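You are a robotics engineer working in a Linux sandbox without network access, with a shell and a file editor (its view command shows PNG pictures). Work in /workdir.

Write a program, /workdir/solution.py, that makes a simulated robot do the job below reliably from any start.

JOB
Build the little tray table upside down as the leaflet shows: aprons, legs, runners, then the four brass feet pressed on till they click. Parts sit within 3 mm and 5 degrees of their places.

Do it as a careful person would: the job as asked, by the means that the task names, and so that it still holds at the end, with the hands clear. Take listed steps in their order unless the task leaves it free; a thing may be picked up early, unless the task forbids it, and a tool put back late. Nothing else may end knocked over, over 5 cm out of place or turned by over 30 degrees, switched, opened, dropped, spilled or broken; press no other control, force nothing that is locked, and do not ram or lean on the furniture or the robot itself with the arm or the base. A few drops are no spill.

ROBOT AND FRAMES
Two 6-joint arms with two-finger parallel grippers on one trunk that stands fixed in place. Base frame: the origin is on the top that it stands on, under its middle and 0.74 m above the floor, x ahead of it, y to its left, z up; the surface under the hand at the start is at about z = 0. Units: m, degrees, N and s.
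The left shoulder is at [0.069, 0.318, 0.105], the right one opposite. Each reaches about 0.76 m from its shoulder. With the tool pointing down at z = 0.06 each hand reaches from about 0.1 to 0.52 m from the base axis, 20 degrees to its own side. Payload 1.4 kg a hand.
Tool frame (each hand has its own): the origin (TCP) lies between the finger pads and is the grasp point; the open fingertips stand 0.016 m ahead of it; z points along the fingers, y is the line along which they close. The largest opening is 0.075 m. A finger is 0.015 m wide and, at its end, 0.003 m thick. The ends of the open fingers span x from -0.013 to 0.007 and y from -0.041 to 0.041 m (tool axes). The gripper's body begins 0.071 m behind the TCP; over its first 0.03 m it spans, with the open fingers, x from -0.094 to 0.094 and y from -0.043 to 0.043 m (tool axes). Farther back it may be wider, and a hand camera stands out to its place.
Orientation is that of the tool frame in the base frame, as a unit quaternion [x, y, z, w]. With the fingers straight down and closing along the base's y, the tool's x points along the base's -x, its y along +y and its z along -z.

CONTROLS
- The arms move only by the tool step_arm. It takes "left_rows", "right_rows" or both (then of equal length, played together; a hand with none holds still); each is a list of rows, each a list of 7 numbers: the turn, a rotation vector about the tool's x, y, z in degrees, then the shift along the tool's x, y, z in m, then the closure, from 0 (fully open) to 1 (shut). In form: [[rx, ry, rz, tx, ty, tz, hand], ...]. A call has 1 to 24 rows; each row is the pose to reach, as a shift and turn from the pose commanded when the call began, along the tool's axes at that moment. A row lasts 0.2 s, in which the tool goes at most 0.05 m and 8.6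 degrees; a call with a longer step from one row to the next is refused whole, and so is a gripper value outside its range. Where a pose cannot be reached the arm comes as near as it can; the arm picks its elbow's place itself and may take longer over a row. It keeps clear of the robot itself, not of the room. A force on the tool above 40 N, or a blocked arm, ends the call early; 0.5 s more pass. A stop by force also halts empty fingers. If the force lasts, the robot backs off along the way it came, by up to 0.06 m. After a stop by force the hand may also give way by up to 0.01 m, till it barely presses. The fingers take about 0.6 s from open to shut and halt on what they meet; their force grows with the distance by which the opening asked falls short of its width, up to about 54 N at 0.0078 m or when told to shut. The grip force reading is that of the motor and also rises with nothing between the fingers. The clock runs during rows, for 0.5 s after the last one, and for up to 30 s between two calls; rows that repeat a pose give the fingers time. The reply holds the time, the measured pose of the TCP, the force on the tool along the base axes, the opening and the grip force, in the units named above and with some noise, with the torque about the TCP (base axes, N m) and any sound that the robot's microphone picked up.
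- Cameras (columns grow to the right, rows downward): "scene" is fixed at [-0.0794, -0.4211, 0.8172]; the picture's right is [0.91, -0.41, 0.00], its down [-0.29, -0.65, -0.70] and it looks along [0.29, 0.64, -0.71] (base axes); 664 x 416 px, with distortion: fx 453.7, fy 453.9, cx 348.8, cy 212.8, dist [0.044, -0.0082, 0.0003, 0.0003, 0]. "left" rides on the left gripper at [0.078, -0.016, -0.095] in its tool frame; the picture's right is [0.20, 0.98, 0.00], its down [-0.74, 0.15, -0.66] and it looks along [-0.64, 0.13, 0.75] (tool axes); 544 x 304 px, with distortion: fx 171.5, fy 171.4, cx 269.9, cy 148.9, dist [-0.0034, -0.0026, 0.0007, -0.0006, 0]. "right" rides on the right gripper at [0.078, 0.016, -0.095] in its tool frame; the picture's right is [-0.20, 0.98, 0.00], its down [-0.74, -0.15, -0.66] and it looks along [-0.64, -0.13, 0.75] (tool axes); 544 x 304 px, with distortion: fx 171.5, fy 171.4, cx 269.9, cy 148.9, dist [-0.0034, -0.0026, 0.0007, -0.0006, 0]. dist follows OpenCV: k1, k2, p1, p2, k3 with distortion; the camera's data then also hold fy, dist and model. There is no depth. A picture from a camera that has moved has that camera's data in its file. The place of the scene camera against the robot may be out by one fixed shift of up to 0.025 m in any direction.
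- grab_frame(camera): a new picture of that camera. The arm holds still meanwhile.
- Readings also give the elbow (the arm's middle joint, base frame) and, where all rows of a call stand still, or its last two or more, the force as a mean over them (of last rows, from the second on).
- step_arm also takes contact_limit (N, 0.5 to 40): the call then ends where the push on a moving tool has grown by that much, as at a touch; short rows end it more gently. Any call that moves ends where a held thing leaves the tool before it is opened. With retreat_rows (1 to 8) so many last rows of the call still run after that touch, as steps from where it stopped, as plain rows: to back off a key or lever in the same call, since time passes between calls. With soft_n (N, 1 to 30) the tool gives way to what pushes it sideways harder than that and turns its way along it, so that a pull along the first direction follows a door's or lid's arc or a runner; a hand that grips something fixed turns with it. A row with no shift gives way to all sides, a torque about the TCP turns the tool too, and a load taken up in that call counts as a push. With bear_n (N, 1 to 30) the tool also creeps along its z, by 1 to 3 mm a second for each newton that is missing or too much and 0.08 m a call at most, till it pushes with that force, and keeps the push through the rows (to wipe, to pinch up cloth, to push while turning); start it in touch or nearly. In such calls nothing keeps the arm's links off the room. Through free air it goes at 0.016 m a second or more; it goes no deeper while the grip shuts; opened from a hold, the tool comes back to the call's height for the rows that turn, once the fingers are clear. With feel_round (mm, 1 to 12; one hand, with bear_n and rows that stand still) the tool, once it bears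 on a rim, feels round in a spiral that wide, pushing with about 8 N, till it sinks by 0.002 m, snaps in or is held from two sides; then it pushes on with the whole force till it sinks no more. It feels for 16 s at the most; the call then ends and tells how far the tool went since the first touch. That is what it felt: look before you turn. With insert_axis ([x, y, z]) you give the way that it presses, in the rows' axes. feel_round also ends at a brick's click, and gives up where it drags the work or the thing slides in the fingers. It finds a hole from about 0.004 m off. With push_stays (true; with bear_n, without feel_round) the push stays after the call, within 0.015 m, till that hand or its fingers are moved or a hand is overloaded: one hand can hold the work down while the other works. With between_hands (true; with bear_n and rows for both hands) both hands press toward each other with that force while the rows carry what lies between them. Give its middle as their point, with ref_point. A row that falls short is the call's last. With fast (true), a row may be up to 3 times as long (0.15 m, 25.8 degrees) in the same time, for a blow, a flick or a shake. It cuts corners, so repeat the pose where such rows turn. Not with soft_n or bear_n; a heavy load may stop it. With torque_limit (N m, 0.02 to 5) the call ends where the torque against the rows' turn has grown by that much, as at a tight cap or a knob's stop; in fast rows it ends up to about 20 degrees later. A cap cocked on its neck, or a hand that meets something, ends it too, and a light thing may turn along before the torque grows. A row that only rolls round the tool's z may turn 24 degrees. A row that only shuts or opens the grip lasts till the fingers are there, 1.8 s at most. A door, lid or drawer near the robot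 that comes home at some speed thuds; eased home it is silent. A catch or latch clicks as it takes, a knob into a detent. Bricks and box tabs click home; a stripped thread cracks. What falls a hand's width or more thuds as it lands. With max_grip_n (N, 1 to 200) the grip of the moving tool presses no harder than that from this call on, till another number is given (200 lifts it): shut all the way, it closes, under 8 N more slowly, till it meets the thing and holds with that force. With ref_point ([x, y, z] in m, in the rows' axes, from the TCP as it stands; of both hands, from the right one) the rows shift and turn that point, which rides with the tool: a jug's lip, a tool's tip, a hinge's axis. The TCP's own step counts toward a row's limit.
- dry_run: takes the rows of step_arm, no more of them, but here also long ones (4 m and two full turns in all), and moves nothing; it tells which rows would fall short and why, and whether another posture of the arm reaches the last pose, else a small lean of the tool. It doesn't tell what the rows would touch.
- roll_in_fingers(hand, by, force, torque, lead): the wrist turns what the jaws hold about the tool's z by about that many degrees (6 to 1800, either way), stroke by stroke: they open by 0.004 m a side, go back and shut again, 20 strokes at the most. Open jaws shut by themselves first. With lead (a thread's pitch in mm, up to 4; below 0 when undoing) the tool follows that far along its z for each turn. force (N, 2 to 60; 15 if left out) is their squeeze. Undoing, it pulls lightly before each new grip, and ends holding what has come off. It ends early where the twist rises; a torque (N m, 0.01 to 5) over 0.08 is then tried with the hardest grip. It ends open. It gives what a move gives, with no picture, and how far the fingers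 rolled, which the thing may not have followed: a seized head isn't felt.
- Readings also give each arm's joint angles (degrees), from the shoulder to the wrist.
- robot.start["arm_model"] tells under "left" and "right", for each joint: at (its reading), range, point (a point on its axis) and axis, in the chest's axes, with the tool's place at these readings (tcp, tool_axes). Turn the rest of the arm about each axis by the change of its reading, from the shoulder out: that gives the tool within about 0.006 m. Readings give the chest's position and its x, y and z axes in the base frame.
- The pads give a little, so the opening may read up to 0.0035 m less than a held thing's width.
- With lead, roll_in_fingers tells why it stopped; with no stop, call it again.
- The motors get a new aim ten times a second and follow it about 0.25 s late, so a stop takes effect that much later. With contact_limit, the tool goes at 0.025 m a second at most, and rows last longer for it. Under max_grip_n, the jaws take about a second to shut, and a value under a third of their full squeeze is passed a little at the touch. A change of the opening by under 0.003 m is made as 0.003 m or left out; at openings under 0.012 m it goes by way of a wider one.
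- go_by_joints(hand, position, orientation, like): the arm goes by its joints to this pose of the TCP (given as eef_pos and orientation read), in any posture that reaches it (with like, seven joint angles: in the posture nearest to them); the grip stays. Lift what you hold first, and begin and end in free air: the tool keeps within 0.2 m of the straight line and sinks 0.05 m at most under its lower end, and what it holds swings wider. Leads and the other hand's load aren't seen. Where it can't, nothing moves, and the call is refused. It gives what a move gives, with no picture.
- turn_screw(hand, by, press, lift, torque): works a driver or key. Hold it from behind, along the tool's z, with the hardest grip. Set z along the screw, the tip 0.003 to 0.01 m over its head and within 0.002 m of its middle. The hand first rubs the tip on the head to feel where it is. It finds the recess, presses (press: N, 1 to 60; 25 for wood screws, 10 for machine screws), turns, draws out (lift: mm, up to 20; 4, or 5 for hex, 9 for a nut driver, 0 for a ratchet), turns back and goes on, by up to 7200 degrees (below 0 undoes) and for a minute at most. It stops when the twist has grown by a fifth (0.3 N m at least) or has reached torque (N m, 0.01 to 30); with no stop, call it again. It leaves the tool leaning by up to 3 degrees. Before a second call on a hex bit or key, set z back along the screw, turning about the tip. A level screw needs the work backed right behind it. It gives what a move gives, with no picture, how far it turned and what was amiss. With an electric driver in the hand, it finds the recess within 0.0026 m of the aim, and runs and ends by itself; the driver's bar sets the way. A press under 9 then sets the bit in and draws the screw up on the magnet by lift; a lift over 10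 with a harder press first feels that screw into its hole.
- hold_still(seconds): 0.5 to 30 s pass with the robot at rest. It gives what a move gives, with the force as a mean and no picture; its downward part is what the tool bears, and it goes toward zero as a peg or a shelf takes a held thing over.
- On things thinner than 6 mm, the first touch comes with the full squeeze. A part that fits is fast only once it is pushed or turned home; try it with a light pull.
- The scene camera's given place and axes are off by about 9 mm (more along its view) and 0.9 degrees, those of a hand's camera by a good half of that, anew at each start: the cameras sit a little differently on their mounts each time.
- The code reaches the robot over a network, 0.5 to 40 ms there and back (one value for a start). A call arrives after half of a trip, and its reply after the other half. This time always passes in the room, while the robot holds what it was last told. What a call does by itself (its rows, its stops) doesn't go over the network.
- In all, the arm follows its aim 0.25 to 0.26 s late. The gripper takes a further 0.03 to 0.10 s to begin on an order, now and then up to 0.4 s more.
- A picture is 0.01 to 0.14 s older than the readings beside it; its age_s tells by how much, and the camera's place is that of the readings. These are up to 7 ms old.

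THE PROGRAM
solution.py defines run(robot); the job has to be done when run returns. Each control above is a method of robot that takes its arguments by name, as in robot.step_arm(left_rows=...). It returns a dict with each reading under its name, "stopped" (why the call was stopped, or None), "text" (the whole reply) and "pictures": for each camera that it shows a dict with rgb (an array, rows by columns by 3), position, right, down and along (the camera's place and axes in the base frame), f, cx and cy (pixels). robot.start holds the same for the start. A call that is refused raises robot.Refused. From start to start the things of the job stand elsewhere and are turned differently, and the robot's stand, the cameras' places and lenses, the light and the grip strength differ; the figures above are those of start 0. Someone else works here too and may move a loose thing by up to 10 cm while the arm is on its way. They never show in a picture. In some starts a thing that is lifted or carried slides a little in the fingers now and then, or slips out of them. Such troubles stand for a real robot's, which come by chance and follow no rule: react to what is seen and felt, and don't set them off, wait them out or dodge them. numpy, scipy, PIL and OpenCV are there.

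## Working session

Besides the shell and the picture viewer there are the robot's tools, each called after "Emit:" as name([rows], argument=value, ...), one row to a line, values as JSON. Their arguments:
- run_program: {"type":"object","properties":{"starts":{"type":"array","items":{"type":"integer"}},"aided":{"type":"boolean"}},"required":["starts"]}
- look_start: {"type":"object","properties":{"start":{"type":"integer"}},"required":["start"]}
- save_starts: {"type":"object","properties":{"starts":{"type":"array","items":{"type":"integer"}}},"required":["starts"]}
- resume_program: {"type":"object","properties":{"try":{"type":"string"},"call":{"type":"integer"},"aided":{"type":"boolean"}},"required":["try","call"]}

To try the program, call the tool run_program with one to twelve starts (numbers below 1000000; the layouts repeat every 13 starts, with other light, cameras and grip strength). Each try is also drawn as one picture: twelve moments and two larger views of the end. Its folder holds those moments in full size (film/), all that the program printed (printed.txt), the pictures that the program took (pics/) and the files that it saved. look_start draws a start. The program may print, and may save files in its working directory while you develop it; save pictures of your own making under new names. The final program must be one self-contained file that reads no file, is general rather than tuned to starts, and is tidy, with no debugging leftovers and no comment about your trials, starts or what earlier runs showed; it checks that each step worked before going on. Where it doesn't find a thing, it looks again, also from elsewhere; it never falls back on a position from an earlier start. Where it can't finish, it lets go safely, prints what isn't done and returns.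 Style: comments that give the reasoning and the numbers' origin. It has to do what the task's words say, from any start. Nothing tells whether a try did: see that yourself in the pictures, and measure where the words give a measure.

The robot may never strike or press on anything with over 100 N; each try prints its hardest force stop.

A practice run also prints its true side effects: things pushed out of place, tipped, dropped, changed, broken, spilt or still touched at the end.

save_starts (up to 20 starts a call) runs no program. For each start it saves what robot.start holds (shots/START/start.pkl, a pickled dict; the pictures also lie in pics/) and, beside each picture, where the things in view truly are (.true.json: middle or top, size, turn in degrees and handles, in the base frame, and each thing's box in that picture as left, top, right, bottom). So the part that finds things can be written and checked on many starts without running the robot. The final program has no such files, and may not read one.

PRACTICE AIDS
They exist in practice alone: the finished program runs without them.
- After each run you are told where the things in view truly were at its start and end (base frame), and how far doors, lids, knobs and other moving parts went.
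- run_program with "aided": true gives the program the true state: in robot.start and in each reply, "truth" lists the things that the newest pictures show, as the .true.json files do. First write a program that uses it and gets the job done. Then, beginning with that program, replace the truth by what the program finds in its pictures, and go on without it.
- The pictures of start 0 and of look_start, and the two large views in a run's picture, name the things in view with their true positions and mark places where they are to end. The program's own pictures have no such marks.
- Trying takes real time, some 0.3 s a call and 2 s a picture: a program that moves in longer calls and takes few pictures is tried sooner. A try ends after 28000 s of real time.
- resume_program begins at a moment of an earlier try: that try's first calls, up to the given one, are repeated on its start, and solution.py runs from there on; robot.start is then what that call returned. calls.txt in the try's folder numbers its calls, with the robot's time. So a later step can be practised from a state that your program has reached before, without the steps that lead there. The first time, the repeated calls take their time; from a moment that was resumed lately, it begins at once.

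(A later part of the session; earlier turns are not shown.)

```bash
cd /workdir; cat src/e_*.py src/g_*.py
```

```text
# -------------------------------------------------------------------------------------- motion

FULL_WIDTH, FINGERTIP = 0.075, 0.016
# How far a joint may stand from its aim before its motor overcomes the friction.
STICTION = np.array([0.2, 0.33, 0.5, 0.4, 0.35, 0.3]) * DEG
STIFFNESS = np.array([80, 80, 80, 10, 10, 10])      # N m/rad: force readings against how far the joints give


class Trouble(Exception):
    """A step didn't work."""


def tool_pose(heading, tilt):
    """Fingers down, the camera looking toward heading, and the fingers leaning that way by tilt."""
    return turn(Z, heading) @ turn(Y, -np.asarray(tilt)) @ FINGERS_DOWN


def lifted(tools, height):
    """Tool poses raised square to their line of closing, so that what is between the fingers stays there."""
    y = tools[..., :3, Y]
    return shift(*np.moveaxis(unit(UP - y * y[..., Z:]) * height, -1, 0)) @ tools


def gripper_balls():
    """Balls (centre and radius, tool frame) that fill the gripper's body, its camera and the shut fingers."""
    body = [(x, y, -85, 22) for x in (-72, -45, -15) for y in (-24, 0, 24)]
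    body += [(x, y, -93, 22) for x in (15, 45, 74) for y in (-21, 21)]
    body += [(-44, 0, -130, 50), (20, 0, -130, 35), (80, 0, -118, 40)]
    fingers = []
    for z in (14.4, 8, 1, -7, -16, -27, -40, -56):
        radius = np.interp(z, (-48, -12, 16), (12, 4, 1.5))
        front, back = 6 - radius, np.interp(z, (-69, 16), (-83, -6)) + radius
        for x in np.linspace(front, back, 2 + int((front - back) / max(7, 2.5 * radius))):
            fingers += [(x, side * radius, z, radius) for side in (1, -1)]
    for_each_width = np.outer([0] * len(body) + [0.5, -0.5] * (len(fingers) // 2), (0, 1, 0, 0))
    return np.array(body + fingers) * MM, for_each_width


GRIPPER_BALLS, GRIPPER_OPENING = gripper_balls()


def shape_balls(shape):
    """Balls that fill a part, in its own frame."""
    balls = []
    for centre, half in shape.boxes:
        radius = min(half)
        axes = [np.linspace(radius - h, h - radius, 1 + int(np.ceil((h - radius) / 0.007))) for h in half]
        balls += [(*point, 1.2 * radius) for point in carry(centre, grid(*axes))]
    return np.array(balls)


def placed(T, balls):
    centres = carry(T, balls[..., :3])
    return np.concatenate([centres, np.broadcast_to(balls[..., 3:], centres.shape[:-1] + (1,))], -1)


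def clearance(obstacles, balls):
    """From each obstacle (first axis) to the nearest ball of each set."""
    return (obstacles.distance(balls[..., :3]) - balls[..., 3]).min(-1)


LINK_BALLS = {1: np.array([(0, 0, z, 0.045) for z in (0.13, 0.2, 0.264)]),
              2: np.array([(x, 0, 0.06, 0.04) for x in (0.06, 0.12, 0.18, 0.245)]),
              3: np.array([(0, 0, -0.05, 0.045)])}


# The robot stops short where these balls of the gripper would meet its columns, their foot plates
# or the pole, each taken as a rod with a radius (mapped with dry_run, good to about 1 cm).
GUARDS = np.array([(-23, 0, -47, 82), (92, 0, -85, 34)]) * MM
TRUNK = Boxes([(shift(0.06, y), (0, 0, 0.095)) for y in (0.3, -0.3)]
              + [(shift(0.07, y), (0, 0.082, 0.061)) for y in (0.3, -0.3)] + [(shift(), (0, 0, 0.2))])
TRUNK_RADII = np.array([0.044, 0.044, 0, 0, 0.03])


def straight(start, goal, count):
    """So many poses along the straight way from start to goal, the goal included."""
    change = twist(inv(start) @ goal)
    return np.array([start @ delta(change * (k + 1) / count) for k in range(count)])


class Arm(ArmModel):
    """One arm: what it was last told, what it reads, and the ways to move it."""

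    def __init__(self, robot, side):
        self.robot, self.side, self.closure, self.snapped = robot, side, 0.0, False
        self.held = self.other = None
        super().__init__(side, inv(self.read_pose(robot.start)) @ camera_pose(robot.start["pictures"][side]))
        self.read(robot.start)
        self.aim = self.sent = self.q
        self.sent_known, self.refused = False, np.zeros((0, 6))
        self.lag, self.lag_looks = np.zeros(6), 0

    def read_pose(self, reply):
        T = shift(*reply[self.side + "_eef_pos"])
        T[:3, :3] = Rotation.from_quat(reply[self.side + "_orientation"]).as_matrix()
        return T

    def read(self, reply):
        self.q = solve(arm_base(self.side), self.read_pose(reply))
        self.reply = reply
        for arm in filter(None, (self, self.other)):
            arm.width = reply[arm.side + "_width"]

    def commanded(self, q):
        return chain(arm_base(self.side), np.asarray(q))[-1]

    def rows(self, path, closure):
        """The rows of a call that runs through these joint aims."""
        changes = inv(self.commanded(self.sent)) @ self.commanded(path - self.lag)
        changes = [twist(T) / np.repeat([DEG, 1], 3) for T in changes]
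        return {self.side + "_rows": [[*change.round(6).tolist(), float(closure)] for change in changes]}

    def play(self, path):
        """Run through these joint aims, one to a row.  Raises Trouble if the robot stops short."""
        for first in range(0, len(path), 20):       # 20 rows stay under half a turn
            aims = path[first:first + 20]
            self.read(self.robot.step_arm(**self.rows(aims, self.closure)))
            self.snapped |= any(sound in str(self.reply.get("heard")) for sound in ("snap", "click"))
            self.aim, self.sent = aims[-1], aims[-1] - self.lag
            if self.reply["stopped"] or "out of reach" in self.reply["text"]:
                if not self.reply["stopped"]:
                    self.refused = np.vstack([self.refused, self.q])
                # A stop resets the commanded poses of both arms.
                self.aim = self.sent = self.q
                self.sent_known = self.other.sent_known = False
                raise Trouble(f"the {self.side} arm stopped short ({self.reply['stopped'] or 'out of reach'})")

    def learn_lag(self):
        """Settled in free air, the arm rests up to a millimetre off its aim, and much the same nearby."""
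        self.lag_looks += 1
        self.lag = self.lag + np.clip(self.q - self.sent - self.lag, -3 * STICTION, 3 * STICTION) / (self.lag_looks + 0.3)

    def accepts(self, tool):
        """Close to the trunk, ask the robot whether it would go to this true pose, and remember a no."""
        q = self.joints_for(tool)
        if self.trunk_gaps(q).min() > 0.02:
            return True
        self.resync()
        above, inward = self.raised(q[0]), q + np.array([0, -0.4, 0.8, -0.4, 0, 0]) * DEG      # 3 mm to spare
        path = np.vstack([np.linspace(self.aim, above, 8), np.linspace(above, inward, 8)])
        if "fall short" not in self.robot.dry_run(**self.rows(path, self.closure))["text"]:
            return True
        self.refused = np.vstack([self.refused, q])
        return False

    def resync(self):
        """Rows count from the commanded pose, which only an absolute move makes known."""
        if not self.sent_known:
            T = self.commanded(self.sent)
            self.read(self.robot.go_by_joints(hand=self.side, position=T[:3, 3].tolist(),
                                              orientation=Rotation.from_matrix(T[:3, :3]).as_quat().tolist(),
                                              like=self.reply[self.side + "_joint angles"]))
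            self.sent_known = not self.reply["stopped"]

    def between(self, start, goal, stride):
        """Joint aims from start to goal, gently started and stopped, the tool going at most stride a row."""
        poses = self.commanded(np.linspace(start, goal, 9))
        steps = np.array([twist(inv(a) @ b) for a, b in zip(poses, poses[1:])])
        rows = 8 * max(norm(steps[:, 3:]).max() / stride, norm(steps[:, :3]).max() / (8 * DEG))
        speed = np.r_[0.5, np.ones(max(0, int(np.ceil(rows)) - 1)), 0.5]
        return start + (goal - start) * (np.cumsum(speed) / speed.sum())[:, None]

    def glide(self, waypoints, stride=0.04):
        stops = [self.aim, *waypoints]
        self.play(np.vstack([self.between(a, b, stride) for a, b in zip(stops, stops[1:])]))

    def line(self, goal, stride=0.008):
        """Joint aims along the straight way from the present aim to a true pose of the tool."""
        start = self.tool(self.aim)
        change = twist(inv(start) @ goal)
        count = 1 + int(max(norm(change[3:]) / stride, norm(change[:3]) / (3 * DEG)))
        return np.array([self.joints_for(T) for T in straight(start, goal, count)])

    def shake(self, q):
        """A back-and-forth of each joint by its stiction, signed so that the fingertips move least."""
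        frames = chain(arm_base(self.side), q)
        twists = adjoint(inv(frames[-1] @ shift(z=FINGERTIP))) @ joint_twists(frames)
        patterns = grid((1,), *[(1, -1)] * 5) * STICTION
        return patterns[norm(patterns @ twists[3:].T).argmin()]

    def settling(self, q, count=12):
        """A fading shake leaves each joint in the middle of its friction band: 0.4 mm off instead of 2."""
        k = np.arange(count + 1)
        return q + self.shake(q) * (4 * (1 - k / count) * (-1.0) ** k)[:, None]

    def go(self, goal, stride=0.008, settle=False):
        path = self.line(goal, stride)
        if (self.slacks(path) < np.minimum(0, self.slacks(self.aim)) - 2 * DEG).any():
            raise Trouble("the way leaves the arm's range")
        self.play(np.vstack([path, self.settling(path[-1])]) if settle else path)

    def press(self, tool, point, newtons):
        """Press straight down on a point that the tool meets at this pose.

        Aiming lower would do it too, but the soft joints would then push aside nearly as hard.
        """
        q = self.joints_for(tool)
        twists = joint_twists(chain(self.base(), q + self.errors[self.OFFSET]))
        torques = twists.T @ np.r_[np.cross(point, -UP), -UP] * newtons
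        self.play(np.linspace(self.aim, q + torques / STIFFNESS, 6)[1:])

    def grip(self, width):
        self.closure = 1 - width / FULL_WIDTH
        self.play(np.array([self.sent + self.lag]))

    def trunk_gaps(self, q):
        return np.moveaxis(clearance(TRUNK, placed(self.commanded(q), GUARDS)), 0, -1) - TRUNK_RADII

    def slacks(self, q):
        """How far joint aims keep from each limit, in rad; a gap of 1 cm counts as a degree.

        The limits are the joints' ends, the trunk, the swing axis under the wrist, and refused aims.
        """
        frames = chain(arm_base(self.side), q)
        gaps = np.concatenate([self.trunk_gaps(q) + 0.015, (inv(frames[0]) @ frames[-2])[..., X, 3:] - 0.04], -1)
        refused = np.abs(q[..., None, :] - self.refused).max(-1) - 3 * DEG
        return np.concatenate([q - LOWEST, HIGHEST - q, gaps * DEG / 0.01, refused], -1)

    def room(self, tools):
        """The least slack at true poses of the tool; the wrist must be in range truly as well as by its reading."""
        true = solve(self.base(), tools)
        return np.minimum(self.slacks(true - self.errors[self.OFFSET]).min(-1), (HIGHEST - np.abs(true))[..., 3:].min(-1))

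    def leaning(self, tool):
        """This pose of the tool, its fingers leaning outward as far as the wrist needs to reach it."""
        out = tool[:3, 3] - self.base()[:3, 3]
        spot = shift(*tool[:3, 3]) @ turn(Z, np.arctan2(out[Y], out[X]))
        leans = spot @ turn(Y, -np.arange(0, 50) * DEG) @ inv(spot) @ tool
        room = self.room(leans)
        return leans[np.minimum(room, 0).argmax()]

    def balls(self, q, width=None, load=True):
        """The balls of arm, gripper and held part in the base frame, for joint aims q (... x 6)."""
        frames = chain(self.base(), q + self.errors[self.OFFSET])
        balls = [placed(frames[k], LINK_BALLS[k]) for k in LINK_BALLS]
        opening = np.multiply.outer(self.width if width is None else width, GRIPPER_OPENING)
        balls.append(placed(frames[-1], GRIPPER_BALLS + opening))
        if self.held and load:
            balls.append(placed(frames[-1] @ self.held.local, shape_balls(self.held.shape)))
        return np.concatenate(balls, -2)

    def bulk(self, q):
        """Boxes for the other arm to keep away from.  The fingers count only while they hold something."""
        return [(shift(*ball[:3]), [0.9 * ball[3]] * 3) for ball in self.balls(q, load=False) if self.held or ball[3] > 0.02]

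    def raised(self, swing):
        """Drawn in and high, where the arm is in nobody's way."""
        return np.r_[swing, np.array([-28, 105, 68, 0, 0]) * DEG]

    def route(self, goal, obstacles, rng, margin=0.025):
        """Waypoints to the joint aim goal that keep a margin, which may shrink toward tight ends."""
        ends = np.array([self.aim, goal])
        tight, end_points = clearance(obstacles, self.balls(ends))[..., None], self.commanded(ends)[:, None, :3, 3]
        least = np.minimum(2 * DEG, self.slacks(ends).min(0)) - 0.2 * DEG

        def free(a, b):
            q = np.linspace(a, b, 3 + int(np.abs(b - a).max() / (2 * DEG)))
            away = norm(self.commanded(q)[:, :3, 3] - end_points)
            needed = np.minimum(margin, (tight - 0.002 + 0.15 * away).min(1))
            return (self.slacks(q) > least).all() and (clearance(obstacles, self.balls(q)) > needed).all()

        if free(*ends):
            return [goal]
        # Grow a tree from each end, mostly upward and inward, until the two see each other.
        trees = [[[ends[0]]], [[goal]]]
        for attempt in range(600):
            mine, other = trees[attempt % 2], trees[1 - attempt % 2]
            path = mine[rng.integers(len(mine))] if rng.random() < 0.5 else mine[0]
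            toward = self.raised(path[-1][0]) + rng.normal(0, 1, 6) * (15, 20, 20, 20, 20, 50) * DEG
            node = np.clip(path[-1] + (toward - path[-1]) * rng.uniform(0.15, 1), LOWEST + 3 * DEG, HIGHEST - 3 * DEG)
            if free(path[-1], node):
                mine.append(path + [node])
                for back in sorted(other, key=lambda p: np.abs(p[-1] - node).max())[:3]:
                    if free(node, back[-1]):
                        way = (mine[-1] + back[::-1])[::1 - 2 * (attempt % 2)]
                        k = 1
                        while k < len(way) - 1:
                            if free(way[k - 1], way[k + 1]):
                                del way[k]
                            else:
                                k += 1
                        return way[1:]
        raise Trouble("no free way")


# ------------------------------------------------------------------------------------ planning

TILTS = np.arange(-25, 31, 5) * DEG     # forward, the camera sinks; backward, the fingers' backs do
TIP_HALF = 0.006                        # half the width of a fingertip


class Kind:
    """How the parts of one shape are held and where they go.

    places are poses in the top's frame; entry is how far above its place a part first meets the
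    work.  grasps holds tool poses in the part's frame, a row for each turn that leaves the part
    looking the same.  The best grasp is the first of offsets, which leaves the near end in sight,
    and the first of holds: the fingertips' height on the part and their gap to it while open (mm),
    their lean to the side (degrees), and what it costs to use that hold.
    """

    def __init__(self, shape, places, entry, thickness, holds, offsets=(0,), headings=(0,), turns=2):
        self.shape, self.places, self.entry, self.thickness = shape, places, entry, thickness
        half = shape.boxes[0][1]
        self.corners = grid((half[X], -half[X]), (half[Y], -half[Y]), (0,))
        self.turns = turn(Z, np.arange(turns) * 2 * np.pi / turns)
        hold, offset, heading, tilt = grid(range(len(holds)), offsets, np.multiply(headings, DEG), TILTS).T
        height, gap, lean, cost = (np.array(holds)[hold.astype(int)] * (MM, MM, DEG, 1)).T
        if shape is LEG:        # the pads' middle goes between the two beads of the shaft
            grasps = shift(z=height + FINGERTIP) @ tool_pose(heading, tilt)
        else:                   # the lower corner of the fingertips stays at that height
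            grasps = (shift(-offset, 0, height + TIP_HALF * np.abs(np.sin(tilt)))
                      @ turn(X, lean) @ tool_pose(heading, tilt) @ shift(z=-FINGERTIP))
        self.grasps, self.openings = self.turns[:, None] @ grasps, thickness + 2 * gap
        self.dislike = (((tilt + 5 * DEG) / (30 * DEG)) ** 2 + np.abs(offset - offsets[0]) / 0.02
                        + 0.7 * np.sin(heading) ** 2 + cost)


def kinds():
    """The leaflet's steps in their order."""
    floor, across = TOP_HEIGHT - GROOVE_DEPTH, turn(Z, np.pi / 2)
    sides, (x, y) = np.array([1, -1]), grid((LEG_X, -LEG_X), (LEG_Y, -LEG_Y)).T
    runner_level, peg = floor + LEG_SHOULDER, LEG_HEIGHT - LEG_SHOULDER
    # Aprons stand only 14 mm apart in the top, and the rack's ribs reach 10 mm up their sides.
    apron_holds = [(12.5, 4, 0, 0), (17, 4, 0, 5)]
    return [
        Kind(LONG_APRON, shift(0, sides * LEG_Y, floor), GROOVE_DEPTH, 0.008, apron_holds, (0.042, 0.06, 0.02)),
        Kind(SHORT_APRON, shift(sides * SHORT_APRON_X, 0, floor) @ across, GROOVE_DEPTH, 0.008, apron_holds,
             (0, 0.02, 0.036, -0.02)),
        Kind(LEG, shift(x, y, floor), APRON_HEIGHT, 0.018, [(57.5, 6, 0, 0)], headings=range(0, 180, 15)),
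        Kind(RUNNER, shift(sides * LEG_X, 0, runner_level) @ across, peg, 0.024,
             [(2, 6, 0, 0), (6, 3.5, 0, 3), (5.5, 6, 16, 9), (5.5, 6, -16, 9)], (0.016, 0.035, -0.01, 0.055, -0.035)),
        Kind(FOOT, shift(x, y, runner_level + RUNNER_HEIGHT), peg - RUNNER_HEIGHT, 0.018, [(2.5, 6, 0, 0), (3.5, 2.5, 0, 2.5)], turns=24)]


def strain(arm, tools, lift, widths, obstacles):
    """The cost of working at these tool poses and lift above them: endless if out of reach or blocked."""
    both = np.stack([tools, lifted(tools, lift)])
    room, cost = arm.room(both).min(0), np.full(tools.shape[:-2], np.inf)
    reached = np.argwhere(room > 0)
    for first in range(0, len(reached), 48):        # in lots, to spare memory
        lot = tuple(reached[first:first + 48].T)
        aims = solve(arm.base(), both[(slice(None), *lot)]) - arm.errors[arm.OFFSET]
        balls = arm.balls(aims, np.broadcast_to(widths, cost.shape)[lot], load=False)
        balls[..., 3] *= np.where(balls[..., 3] > 0.02, 1.2, 1)      # the bulk is less well known than the tips
        gaps = clearance(obstacles.near(balls, 0.015), balls).min(1)
        tight = np.where(gaps > 0, 3 * np.exp(-np.abs(gaps) / 0.003) + 4 * np.exp(-np.abs(gaps) / 0.001), np.inf)
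        cost[lot] = tight.sum(0) + 3 * np.exp(-room[lot] / (3 * DEG))
    return cost


def end_pinches(reaches, height, across):
    """Frames near both ends of a long part, z pointing outward, turned about that by across."""
    return (turn(Z, (0, np.pi))[:, None] @ shift(reaches, 0, height / 2) @ turn(Y, np.pi / 2) @ turn(Z, across)).reshape(-1, 4, 4)


# Where fallen parts are pinched: frames whose y is the line of closing, the thickness there, and
# the cost of coming at various angles from the frame's z.  Aprons and runners are taken near an end,
# and legs by the block, to be handed over.  A leg that is taken aslant by the shaft can be stood up
# at once, and a foot comes the nearer to standing the more it is taken from its closed end.
SQUARE_ON, ALL_ROUND = ((0, 90, 130), (3, 0, 2)), turn(Z, np.arange(0, 180, 15) * DEG)
PINCHES = {
    LONG_APRON: [(end_pinches((0.075, 0.092), APRON_HEIGHT, np.pi / 2), APRON_HEIGHT, *SQUARE_ON)],
    SHORT_APRON: [(end_pinches((0.051,), APRON_HEIGHT, np.pi / 2), APRON_HEIGHT, *SQUARE_ON)],
    RUNNER: [(end_pinches((0.045, 0.08), RUNNER_HEIGHT, np.pi / 2), RUNNER_HEIGHT, *SQUARE_ON),
             (end_pinches((0.045, 0.08), RUNNER_HEIGHT, 0), 0.024, *SQUARE_ON)],
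    LEG: [(shift(z=0.0735) @ ALL_ROUND, 0.018, (55, 65, 90, 130), (0, 6, 30, 40)),
          (shift(z=0.02) @ turn(X, np.pi) @ ALL_ROUND[::6], 0.022, (0, 90, 130), (12, 6, 8))],
    FOOT: [(FOOT.middle @ ALL_ROUND, 0.018, (0, 55, 70, 85, 140, 150, 165, 180), (0, 3, 8, 25, 30, 36, 55, 55))]}


def fallen_grasps(part):
    """For each way to pinch a fallen part: the grasps from above, their openings and dislikes, and the thickness."""
    for frames, thickness, angles, costs in PINCHES[part.shape]:
        frame, heading, angle, depth, gap = grid(range(len(frames)), (0, np.pi), range(-180, 180, 5), (8, 5, 2.5, 1), (6, 3)).T
        grasps = frames[frame.astype(int)] @ tool_pose(heading, angle * DEG) @ shift(z=depth * MM - FINGERTIP)
        _, roll, down, _ = (part.pose @ grasps)[:, Z].T
        dislike = np.interp(np.abs(angle), angles, costs) + 10 * np.exp(-depth / 3) + 6 - gap + 7 * (1 + down) + 10 * roll ** 2
        usable = (down < -0.5) & (np.abs(roll) < 0.75) & (np.abs(angle) <= angles[-1])
        yield grasps[usable], thickness + 2 * gap[usable] * MM, dislike[usable], thickness


class Move:
    """What an arm does next with a part: take it with a grasp, or bring it to a goal if it is held.

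    The goal is a place in the top if the move is final.  Else it is a spot on the bench or, if
    there is a move of the other arm to follow on, in the air.
    """

    def __init__(self, cost, arm, part, grasp, opening, thickness, goal=None, top=None, follow=None):
        self.cost, self.arm, self.part, self.grasp = cost, arm, part, grasp
        self.opening, self.thickness, self.goal, self.follow = opening, thickness, goal, follow
        self.final, self.tools = top is not None, [] if part.parent else [part.pose @ grasp]
        if goal is not None:
            self.tools.append((top.pose if top else np.eye(4)) @ goal @ grasp)
```

```bash
cd /workdir; cat src/f_*.py
```

```text
# -------------------------------------------------------------------------------- finding things

def silhouette(view, boxes):
    """The pixels that these boxes (base frame) cover in a view."""
    covered, into, nearest = np.zeros_like(view.open), inv(view.arm.camera(view.q)[0]), 0.02
    for pose, half in boxes:
        corners = carry(into @ pose, grid((1, -1), (1, -1), (1, -1)) * half)
        ahead, behind = corners[corners[:, 2] > nearest], corners[corners[:, 2] <= nearest, None]
        cuts = behind + (ahead - behind) * (nearest - behind[..., 2:]) / (ahead - behind)[..., 2:]
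        if len(ahead):
            pixels = view.project(np.vstack([ahead, *cuts]))
            cv2.fillConvexPoly(covered, cv2.convexHull((pixels * 16).astype(np.int32)), 1, shift=4)
    return covered > 0


def bench_colour(views):
    """The median colour of the work area in these views, most of which is bare bench and trays."""
    points, colours = grid(np.arange(0.08, 0.46, 0.01), np.arange(-0.55, 0.55, 0.01), (0,)), []
    for view in views:
        seen = carry(inv(view.arm.camera(view.q)[0]), points)
        pixels = view.project(seen)
        colours.append(view.colours(pixels[None])[0, view.shows(pixels) & (seen[:, 2] > 0.03)])
    return np.median(chroma(np.vstack(colours)), 0)


# The top's face, then its grooves and pockets, each with 3 mm to spare: x, y, half length, half width.
TOP_PATCHES = ([(0, 0, 0.125, 0.09)] + [(x, y, 0.015, 0.015) for x, y in grid((LEG_X, -LEG_X), (LEG_Y, -LEG_Y))]
               + [patch for s in (1, -1) for patch in ((0, s * LEG_Y, 0.104, 0.008), (s * SHORT_APRON_X, 0, 0.008, 0.062))])


def evidence(view, things, shape, lying=False):
    """How much each pixel speaks for a shape, and which pixels count.

    Those don't that these things of the same tint cover, or the leaflet with its drawings, or the basket.
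    But on the smooth part of the top, a leg that lies there shows by its roughness.
    """
    tint, counted = np.float32(view.tints[..., shape.tint]), view.open > 0
    for thing in [thing for thing in things if thing.shape.tint in (shape.tint, PAPER, BAMBOO)]:
        covered = silhouette(view, thing.boxes())
        if thing.shape is TOP and lying:
            patches = [(thing.pose @ shift(x, y, TOP_HEIGHT), (*half, 0)) for x, y, *half in TOP_PATCHES]
            tint[covered] = view.roughness[covered]
            covered &= ~silhouette(view, patches[:1]) | silhouette(view, patches[1:])
        counted &= ~covered
    return tint, counted


def tint_cover(view, thing, others=()):
    """The sum of the evidence over the thing's silhouette, and the number of those pixels."""
    tint, counted = evidence(view, others, thing.shape, thing.fallen)
    inside = silhouette(view, thing.boxes()) & counted
    return np.array([tint[inside].sum(), inside.sum()])


class Search:
    """How a shape is looked for: the heights of the layers, its turns, and the doubt left about its pose."""

    def __init__(self, heights, yaws, degrees, millimetres, least_share=0.35):
        self.heights, self.yaws = heights, np.array(yaws) * DEG
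        self.cov, self.least_share = spread(degrees, millimetres), least_share


# All stands on the bench or in a tray, but a runner may lie askew on a tray's rim.
# Brass mirrors its surroundings, so only a small share of a foot shows its tint.
HALF_TURN = range(0, 180, 4)
SEARCHES = {
    TOP: Search((0.018,), HALF_TURN, (0, 0, 4), (12, 12, 0.1)),
    LEAFLET: Search((0.005,), range(-130, -49, 4), (0, 0, 3), (12, 12, 0.1), 0.1),
    BASKET: Search((0.02,), range(0, 90, 10), 1, 1),
    LEG_TRAY: Search((0.013,), range(-135, -44, 2), (0, 0, 0.7), (2, 2, 0.5), 0.1),
    APRON_TRAY: Search((0.013,), range(-135, -44, 2), (0, 0, 0.7), (2, 2, 0.5), 0.1),
    LONG_APRON: Search((0.022,), HALF_TURN, (0.3, 0.3, 2), (7, 5, 1)),
    SHORT_APRON: Search((0.022,), HALF_TURN, (0.3, 0.3, 3), (7, 5, 1)),
    RUNNER: Search((0.018,), HALF_TURN, (12, 3, 2), (6, 5, 7)),
    LEG: Search((0.03, 0.06, 0.09), (0,), (0.3, 0.3, 12), (7, 7, 1)),
    FOOT: Search((0.012,), (0,), (0.5, 0.5, 0), (5, 5, 1), 0.08)}
KNOWN_TURN = spread((0.3, 0.3, 1.2), (4, 4, 2.5))


def ways_to_lie(turns):
    """These turns of a long part, also sloping and shifted along it, and how far such a start may be off."""
    along, slope = grid((0, -0.02, 0.02), np.array([0, -25, 25, -55, 55]) * DEG).T
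    return ((turn(Y, slope) @ shift(along))[:, None] @ turns).reshape(-1, 4, 4), spread((15, 10, 4), (8, 6, 8))


# Fallen parts: the half length and half width of what shows from above, and the ways in which they may lie.
APRON_WAYS = ways_to_lie(turn(X, np.array([45, 90, 135, -45, -90, -135]) * DEG))
QUARTERS = turn(X, np.array([-45, 0, 45, 90]) * DEG)
FALLS = {LONG_APRON: ((0.1, 0.014), *APRON_WAYS), SHORT_APRON: ((0.058, 0.014), *APRON_WAYS),
         RUNNER: ((0.088, 0.01), *ways_to_lie(QUARTERS)),
         LEG: ((0.055, 0.011), *ways_to_lie(np.vstack([QUARTERS @ turn(Y, way * DEG) for way in (90, -90)]))),
         FOOT: ((0.008, 0.008), [np.eye(4), turn(X, np.pi), *turn(Z, np.arange(0, 360, 30) * DEG) @ turn(Y, np.pi / 2)],
                spread((0.7, 0.7, 15), 5))}
FALL_HEIGHTS = (0.011, 0.026, 0.05, 0.125)      # the middle of a part on the bench, the top, the aprons, the legs


class Trial:
    """A guess at a thing, fitted to a survey's views, but not yet believed."""

    def __init__(self, survey, shape, pose, cov=None, hinted=False):
        self.shape, self.hinted, self.cov = shape, hinted, SEARCHES[shape].cov if cov is None else cov
        with survey.scene.tentatively():
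            thing = survey.scene.add(shape, pose, self.cov)
            self.quality = survey.measure(thing) if len(shape.sharp) else 1.0
            self.pose = thing.pose

    def score(self, survey):
        """Tint over root area is a matched filter: greatest for the true shape, whatever the contrast."""
        tint, area = survey.cover(Thing(self.shape, self.pose))
        self.share = tint / area
        if tint < SEARCHES[self.shape].least_share * area or not (self.hinted or survey.vacant(self.shape, self.pose)):
            return 0.0
        return (1.2 if self.hinted else 1) * self.quality * tint / np.sqrt(area)


def clearness(trial):
    return trial.quality


class Survey:
    """Finds things in a set of views.

    The views are laid over each other as seen from above; what stands at the height of such a layer
    is sharp in it.  The likely spots are then tried by fitting the shape in the nearest views.
    """

    CELL = 2 * MM
    POINTS = (grid(range(320), range(-460, 460), (0,)) * CELL).reshape(320, -1, 3).astype(np.float32)

    def __init__(self, scene, views):
        self.scene, self.views = scene, views

    def layer(self, height, shape, lying=False):
        """The mean over the views of the evidence for a shape, near and steep views counting most."""
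        total, weights = 0.0, 0.02
        for view in self.views:
            camera = view.arm.camera(view.q)[0]
            seen = carry((inv(camera) @ shift(z=height)).astype(np.float32), self.POINTS)
            pixels = view.project(seen).astype(np.float32)
            weight = view.shows(pixels) * (seen[..., 2] > 0.03) * (camera[Z, 3] - height) * 0.09 / norm(seen) ** 3
            picture = np.multiply(*evidence(view, self.scene.things, shape, lying))
            total = total + weight * cv2.remap(picture, pixels, None, cv2.INTER_LINEAR)
            weights = weights + weight
        return (total / weights).astype(np.float32)

    def cover(self, thing):
        others = [other for other in self.scene.things if other is not thing]
        return sum(tint_cover(view, thing, others) for view in self.views) + (0, 20)

    def answers(self, layer, boxes, yaws):
        """For each cell, at the best of the yaws: how much fuller the layer is under the boxes than round them."""
        half = (np.abs(boxes.into[:, None, :3, 3]) + boxes.half).max((0, 1))[:2]
        margin = 0.012 + 0.1 * half[Y]
        side = np.arange(-(cells := int((norm(half) + margin) / self.CELL)), cells + 1) * self.CELL
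        best, best_yaws = np.zeros_like(layer), np.zeros_like(layer)
        for yaw in yaws:
            beyond = np.abs(carry(boxes.into @ turn(Z, -yaw), grid(side, side, (0,)))) - boxes.half
            beyond = np.maximum(beyond[..., X], beyond[..., Y]).min(0).reshape(len(side), -1)
            inside, around = beyond <= 0, (beyond > 0.3 * margin) & (beyond < margin)
            answer = cv2.filter2D(layer, -1, inside / inside.sum() - around / around.sum(), borderType=cv2.BORDER_CONSTANT)
            best_yaws[answer > best], best = yaw, np.maximum(answer, best)
        return best, best_yaws, half + margin

    def summits(self, shape, best, yaws, half):
        """The poses with the best answers, no two within the same footprint."""
        if shape.tint in PART_TINTS:        # parts are within an arm's reach
            best *= np.min([norm(self.POINTS - arm.base()[:3, 3]) for arm in self.scene.arms], 0) < 0.58
        while best.max() > 0.2 * SEARCHES[shape].least_share:
            at = np.unravel_index(best.argmax(), best.shape)
            pose = shift(*self.POINTS[at]) @ turn(Z, yaws[at])
            best[(np.abs(carry(inv(pose), self.POINTS))[..., :2] < half).all(-1)] = 0
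            yield pose, at

    def likely(self, shape, count):
        """The poses at which an upright shape is most filled with its tint, and the ground round it least."""
        search, boxes = SEARCHES[shape], Boxes(shape.boxes if shape.tint == RIM else shape.boxes[:1])
        layer, poses = np.min([self.layer(height, shape) for height in search.heights], 0), []
        for pose, _ in self.summits(shape, *self.answers(layer, boxes, search.yaws)):
            if shape.tint in PART_TINTS and shape is not TOP:
                pose[Z, 3] = self.scene.ground(pose) + 0.006 * (shape is RUNNER)
            if self.vacant(shape, pose, 0.004):
                poses.append(pose)
            if len(poses) == count:
                break
        return poses

    def likely_fallen(self, shape, tried):
        """The likeliest middle of a fallen part that hasn't been tried, if any.  High ones lie on the work."""
        top, = [thing for thing in self.scene.things if thing.shape is TOP]
        beside = Boxes(top.boxes()).distance(self.POINTS)[0]
        boxes, yaws = Boxes([(shift(), (*FALLS[shape][0], 0))]), SEARCHES[RUNNER].yaws
        best, yaws, half = zip(*(self.answers(self.layer(height, shape, True), boxes, yaws) for height in FALL_HEIGHTS))
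        best = np.multiply(best, [beside > 0.002, beside < 1, beside < 0.04, beside < 0.04])
        level = best.argmax(0)
        for pose, at in self.summits(shape, best.max(0), np.choose(level, yaws), half[0]):
            if all(norm((pose - other)[:2, 3]) > 0.02 for other in tried):
                return shift(z=FALL_HEIGHTS[level[at]]) @ pose
        return None

    def vacant(self, shape, pose, depth=0.0):
        """Whether the shape's core could stand there, at most so deep in a known thing other than a tray."""
        boxes = Boxes([box for thing in self.scene.things if thing.shape.tint != RIM for box in thing.boxes()])
        return boxes.distance(carry(pose, shape_balls(shape)[:, :3])).min(initial=1) > 0.002 - depth

    def outline(self, view, thing):
        return Outline(view, thing.looks, self.scene.expect(view, thing)[0], self.scene.hiders(view, thing))

    def best_views(self, thing, count):
        def sight(view):
            return len(self.outline(view, thing)) / (norm(self.scene.expect(view, thing)[0][:3, 3]) + 0.1) ** 2

        return sorted(self.views, key=sight, reverse=True)[:count]

    def measure(self, thing):
        """Fit the thing in the views that show it best.  Gives the mean quality of the fits."""
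        # The top is large and sharp: it is what the arms' errors are learned from.
        count, quality = (10, 0.6) if thing.shape is TOP else (4, 0.25)
        fits = []
        for view in self.best_views(thing, count):
            self.scene.begin(view)
            fits.append(self.scene.observe(view, thing, quality=quality))
        return np.average([fit.quality * fit.good for fit in fits], weights=[fit.points + 1 for fit in fits])

    def fallen_trial(self, shape, spot):
        """A fallen part may rest on anything.  One view would leave that open, so five are searched at once."""
        (_, ways, doubt), rng, starts = FALLS[shape], np.random.default_rng(0), []
        views = self.best_views(Thing(shape, spot @ ways[0] @ inv(shape.middle)), 5)
        for way in ways:
            thing, into = Thing(shape, spot @ way @ inv(shape.middle)), adjoint(shape.middle @ inv(way))
            cov = into @ doubt @ into.T
            for share in (1, 0.3, 0.1, 0):
                outlines = [outline for view in views if len(outline := self.outline(view, thing))]
                if outlines and share:
                    thing.correct(search(outlines, np.zeros(6), share * cov, rng))
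            if outlines:
                support = np.concatenate([outline.nearest_edges(1)[1] for outline in outlines])
                starts.append((support.sum() / np.sqrt(len(support)), thing.pose, 0.05 * cov))
        trials = [Trial(self, shape, pose, cov) for _, pose, cov in sorted(starts, key=lambda start: -start[0])[:8]]
        note("fallen", shape.name, spot[:3, 3] / MM, " ".join("%.0f/%.2f" % (t.score(self), t.quality) for t in trials))
        scores = [trial.score(self) for trial in trials]
        # Seen from near, even a foot scores about 15; the floor beyond the bench's edge gives up to 6.
        return [self.right_way_up(trials[np.argmax(scores)])] if max(scores, default=0) > 7 else []

    def right_way_up(self, trial):
        """A runner is the same either way up.  A foot's ends are told apart by its hole."""
        other = trial.pose @ trial.shape.turned_over
        if (trial.shape is RUNNER and other[Z, Z] > 0
                or trial.shape is FOOT and self.hollowness(other) > self.hollowness(trial.pose)):
            trial.pose = other
        return trial

    def hollowness(self, pose):
        """Above zero if there seems to be a hole in the underside of a foot with this pose.

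        Seen at a slant, the hole is darker than the face round it by 0.4 to 2 in log grey; the closed end is even.
        """
        circles = carry(turn(Z, np.arange(16) * np.pi / 8), np.array([(0.007, 0, 0), (0.003, 0, 0)]))
        foot, total = Thing(FOOT, pose), 0.0
        for view in self.views:
            T = self.scene.expect(view, foot)[0]
            seen, facing = carry(T, circles), unit(T[:3, 3]) @ T[:3, Z]
            if 0.3 < facing < 0.95 and 0.03 < T[Z, 3] and view.shows(view.project(seen)).all() \
                    and not self.scene.hiders(view, foot).hide(np.zeros(3), seen[:, 0], 0).any():
                face, hole = np.median(chroma(view.colours(view.project(seen)))[..., 2], 0)
                total += np.clip(face - hole - 0.2, -0.3, 0.5) / norm(T[:3, 3]) ** 3
                note("hole", face - hole, facing, norm(T[:3, 3]))
        return total

    def best_trial(self, shape, pose):
        trial = Trial(self, shape, pose)
        if shape is LEG:        # first the turn of the square block, then which way its slot runs
            trial = max(trial, *(Trial(self, shape, pose @ turn(Z, yaw * DEG)) for yaw in (30, 60)), key=clearness)
            trial = max(trial, Trial(self, shape, trial.pose @ turn(Z, np.pi / 2)), key=clearness)
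        return trial

    def accept(self, shape, pose, cov):
        thing = self.scene.add(shape, pose, cov)
        if shape.tint in (*PART_TINTS, RIM):
            self.measure(thing)
        return thing

    def find(self, wanted, hints=(), look_closely=None):
        """Add so many things of each shape to the scene, the clearest first.  The hints are tried too.

        Each thing found takes its pixels out of the search, which lets fainter ones stand out in the next round.
        With look_closely, which gives more views of a spot, parts that the hints miss may also have fallen.
        """
        wanted, found, tried = dict(wanted), [], {shape: [] for shape in wanted}
        trials = [Trial(self, hint.shape, hint.pose, KNOWN_TURN, hinted=True) for hint in hints if wanted.get(hint.shape)]
        for lap, least_quality in enumerate((0.48, 0.48, 0.42, 0.36, 0.3) if look_closely else (0.48, 0.3)):
            for shape in [shape for shape, count in wanted.items() if count and (lap or not look_closely)]:
                if look_closely and (spot := self.likely_fallen(shape, tried[shape])) is not None:
                    tried[shape].append(spot)
                    self.views += look_closely(spot)
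                    trials += self.fallen_trial(shape, spot)
                if not (look_closely and shape is FOOT):
                    trials += [self.best_trial(shape, pose) for pose in self.likely(shape, 2 * wanted[shape] + 1)]
            while True:
                scores = {trial: trial.score(self) for trial in trials
                          if wanted[trial.shape] and trial.quality > least_quality}
                best = max(scores, key=scores.get, default=None)
                if not scores.get(best):
                    break
                note("found", best.shape.name, best.pose[:3, 3] / MM, best.pose[Z, :3] * 10, best.quality, best.share, scores[best], best.hinted)
                found.append(self.accept(best.shape, best.pose, best.cov))
                wanted[best.shape] -= 1
        return found

    def square_up(self, legs):
        """Legs in a row straddle the rail, so their slots run along the row."""
        for count in range(len(legs), 2, -1):
            for row in itertools.combinations(legs, count):
                spots = np.array([leg.pose[:2, 3] for leg in row])
                _, (_, across), ((x, y), _) = np.linalg.svd(spots - spots.mean(0), full_matrices=False)
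                if across < 0.005:
                    for leg in row:
                        self.scene.remove(leg)
                        self.accept(LEG, shift(*leg.pose[:3, 3]) @ turn(Z, np.arctan2(y, x)), KNOWN_TURN)
                    return
```

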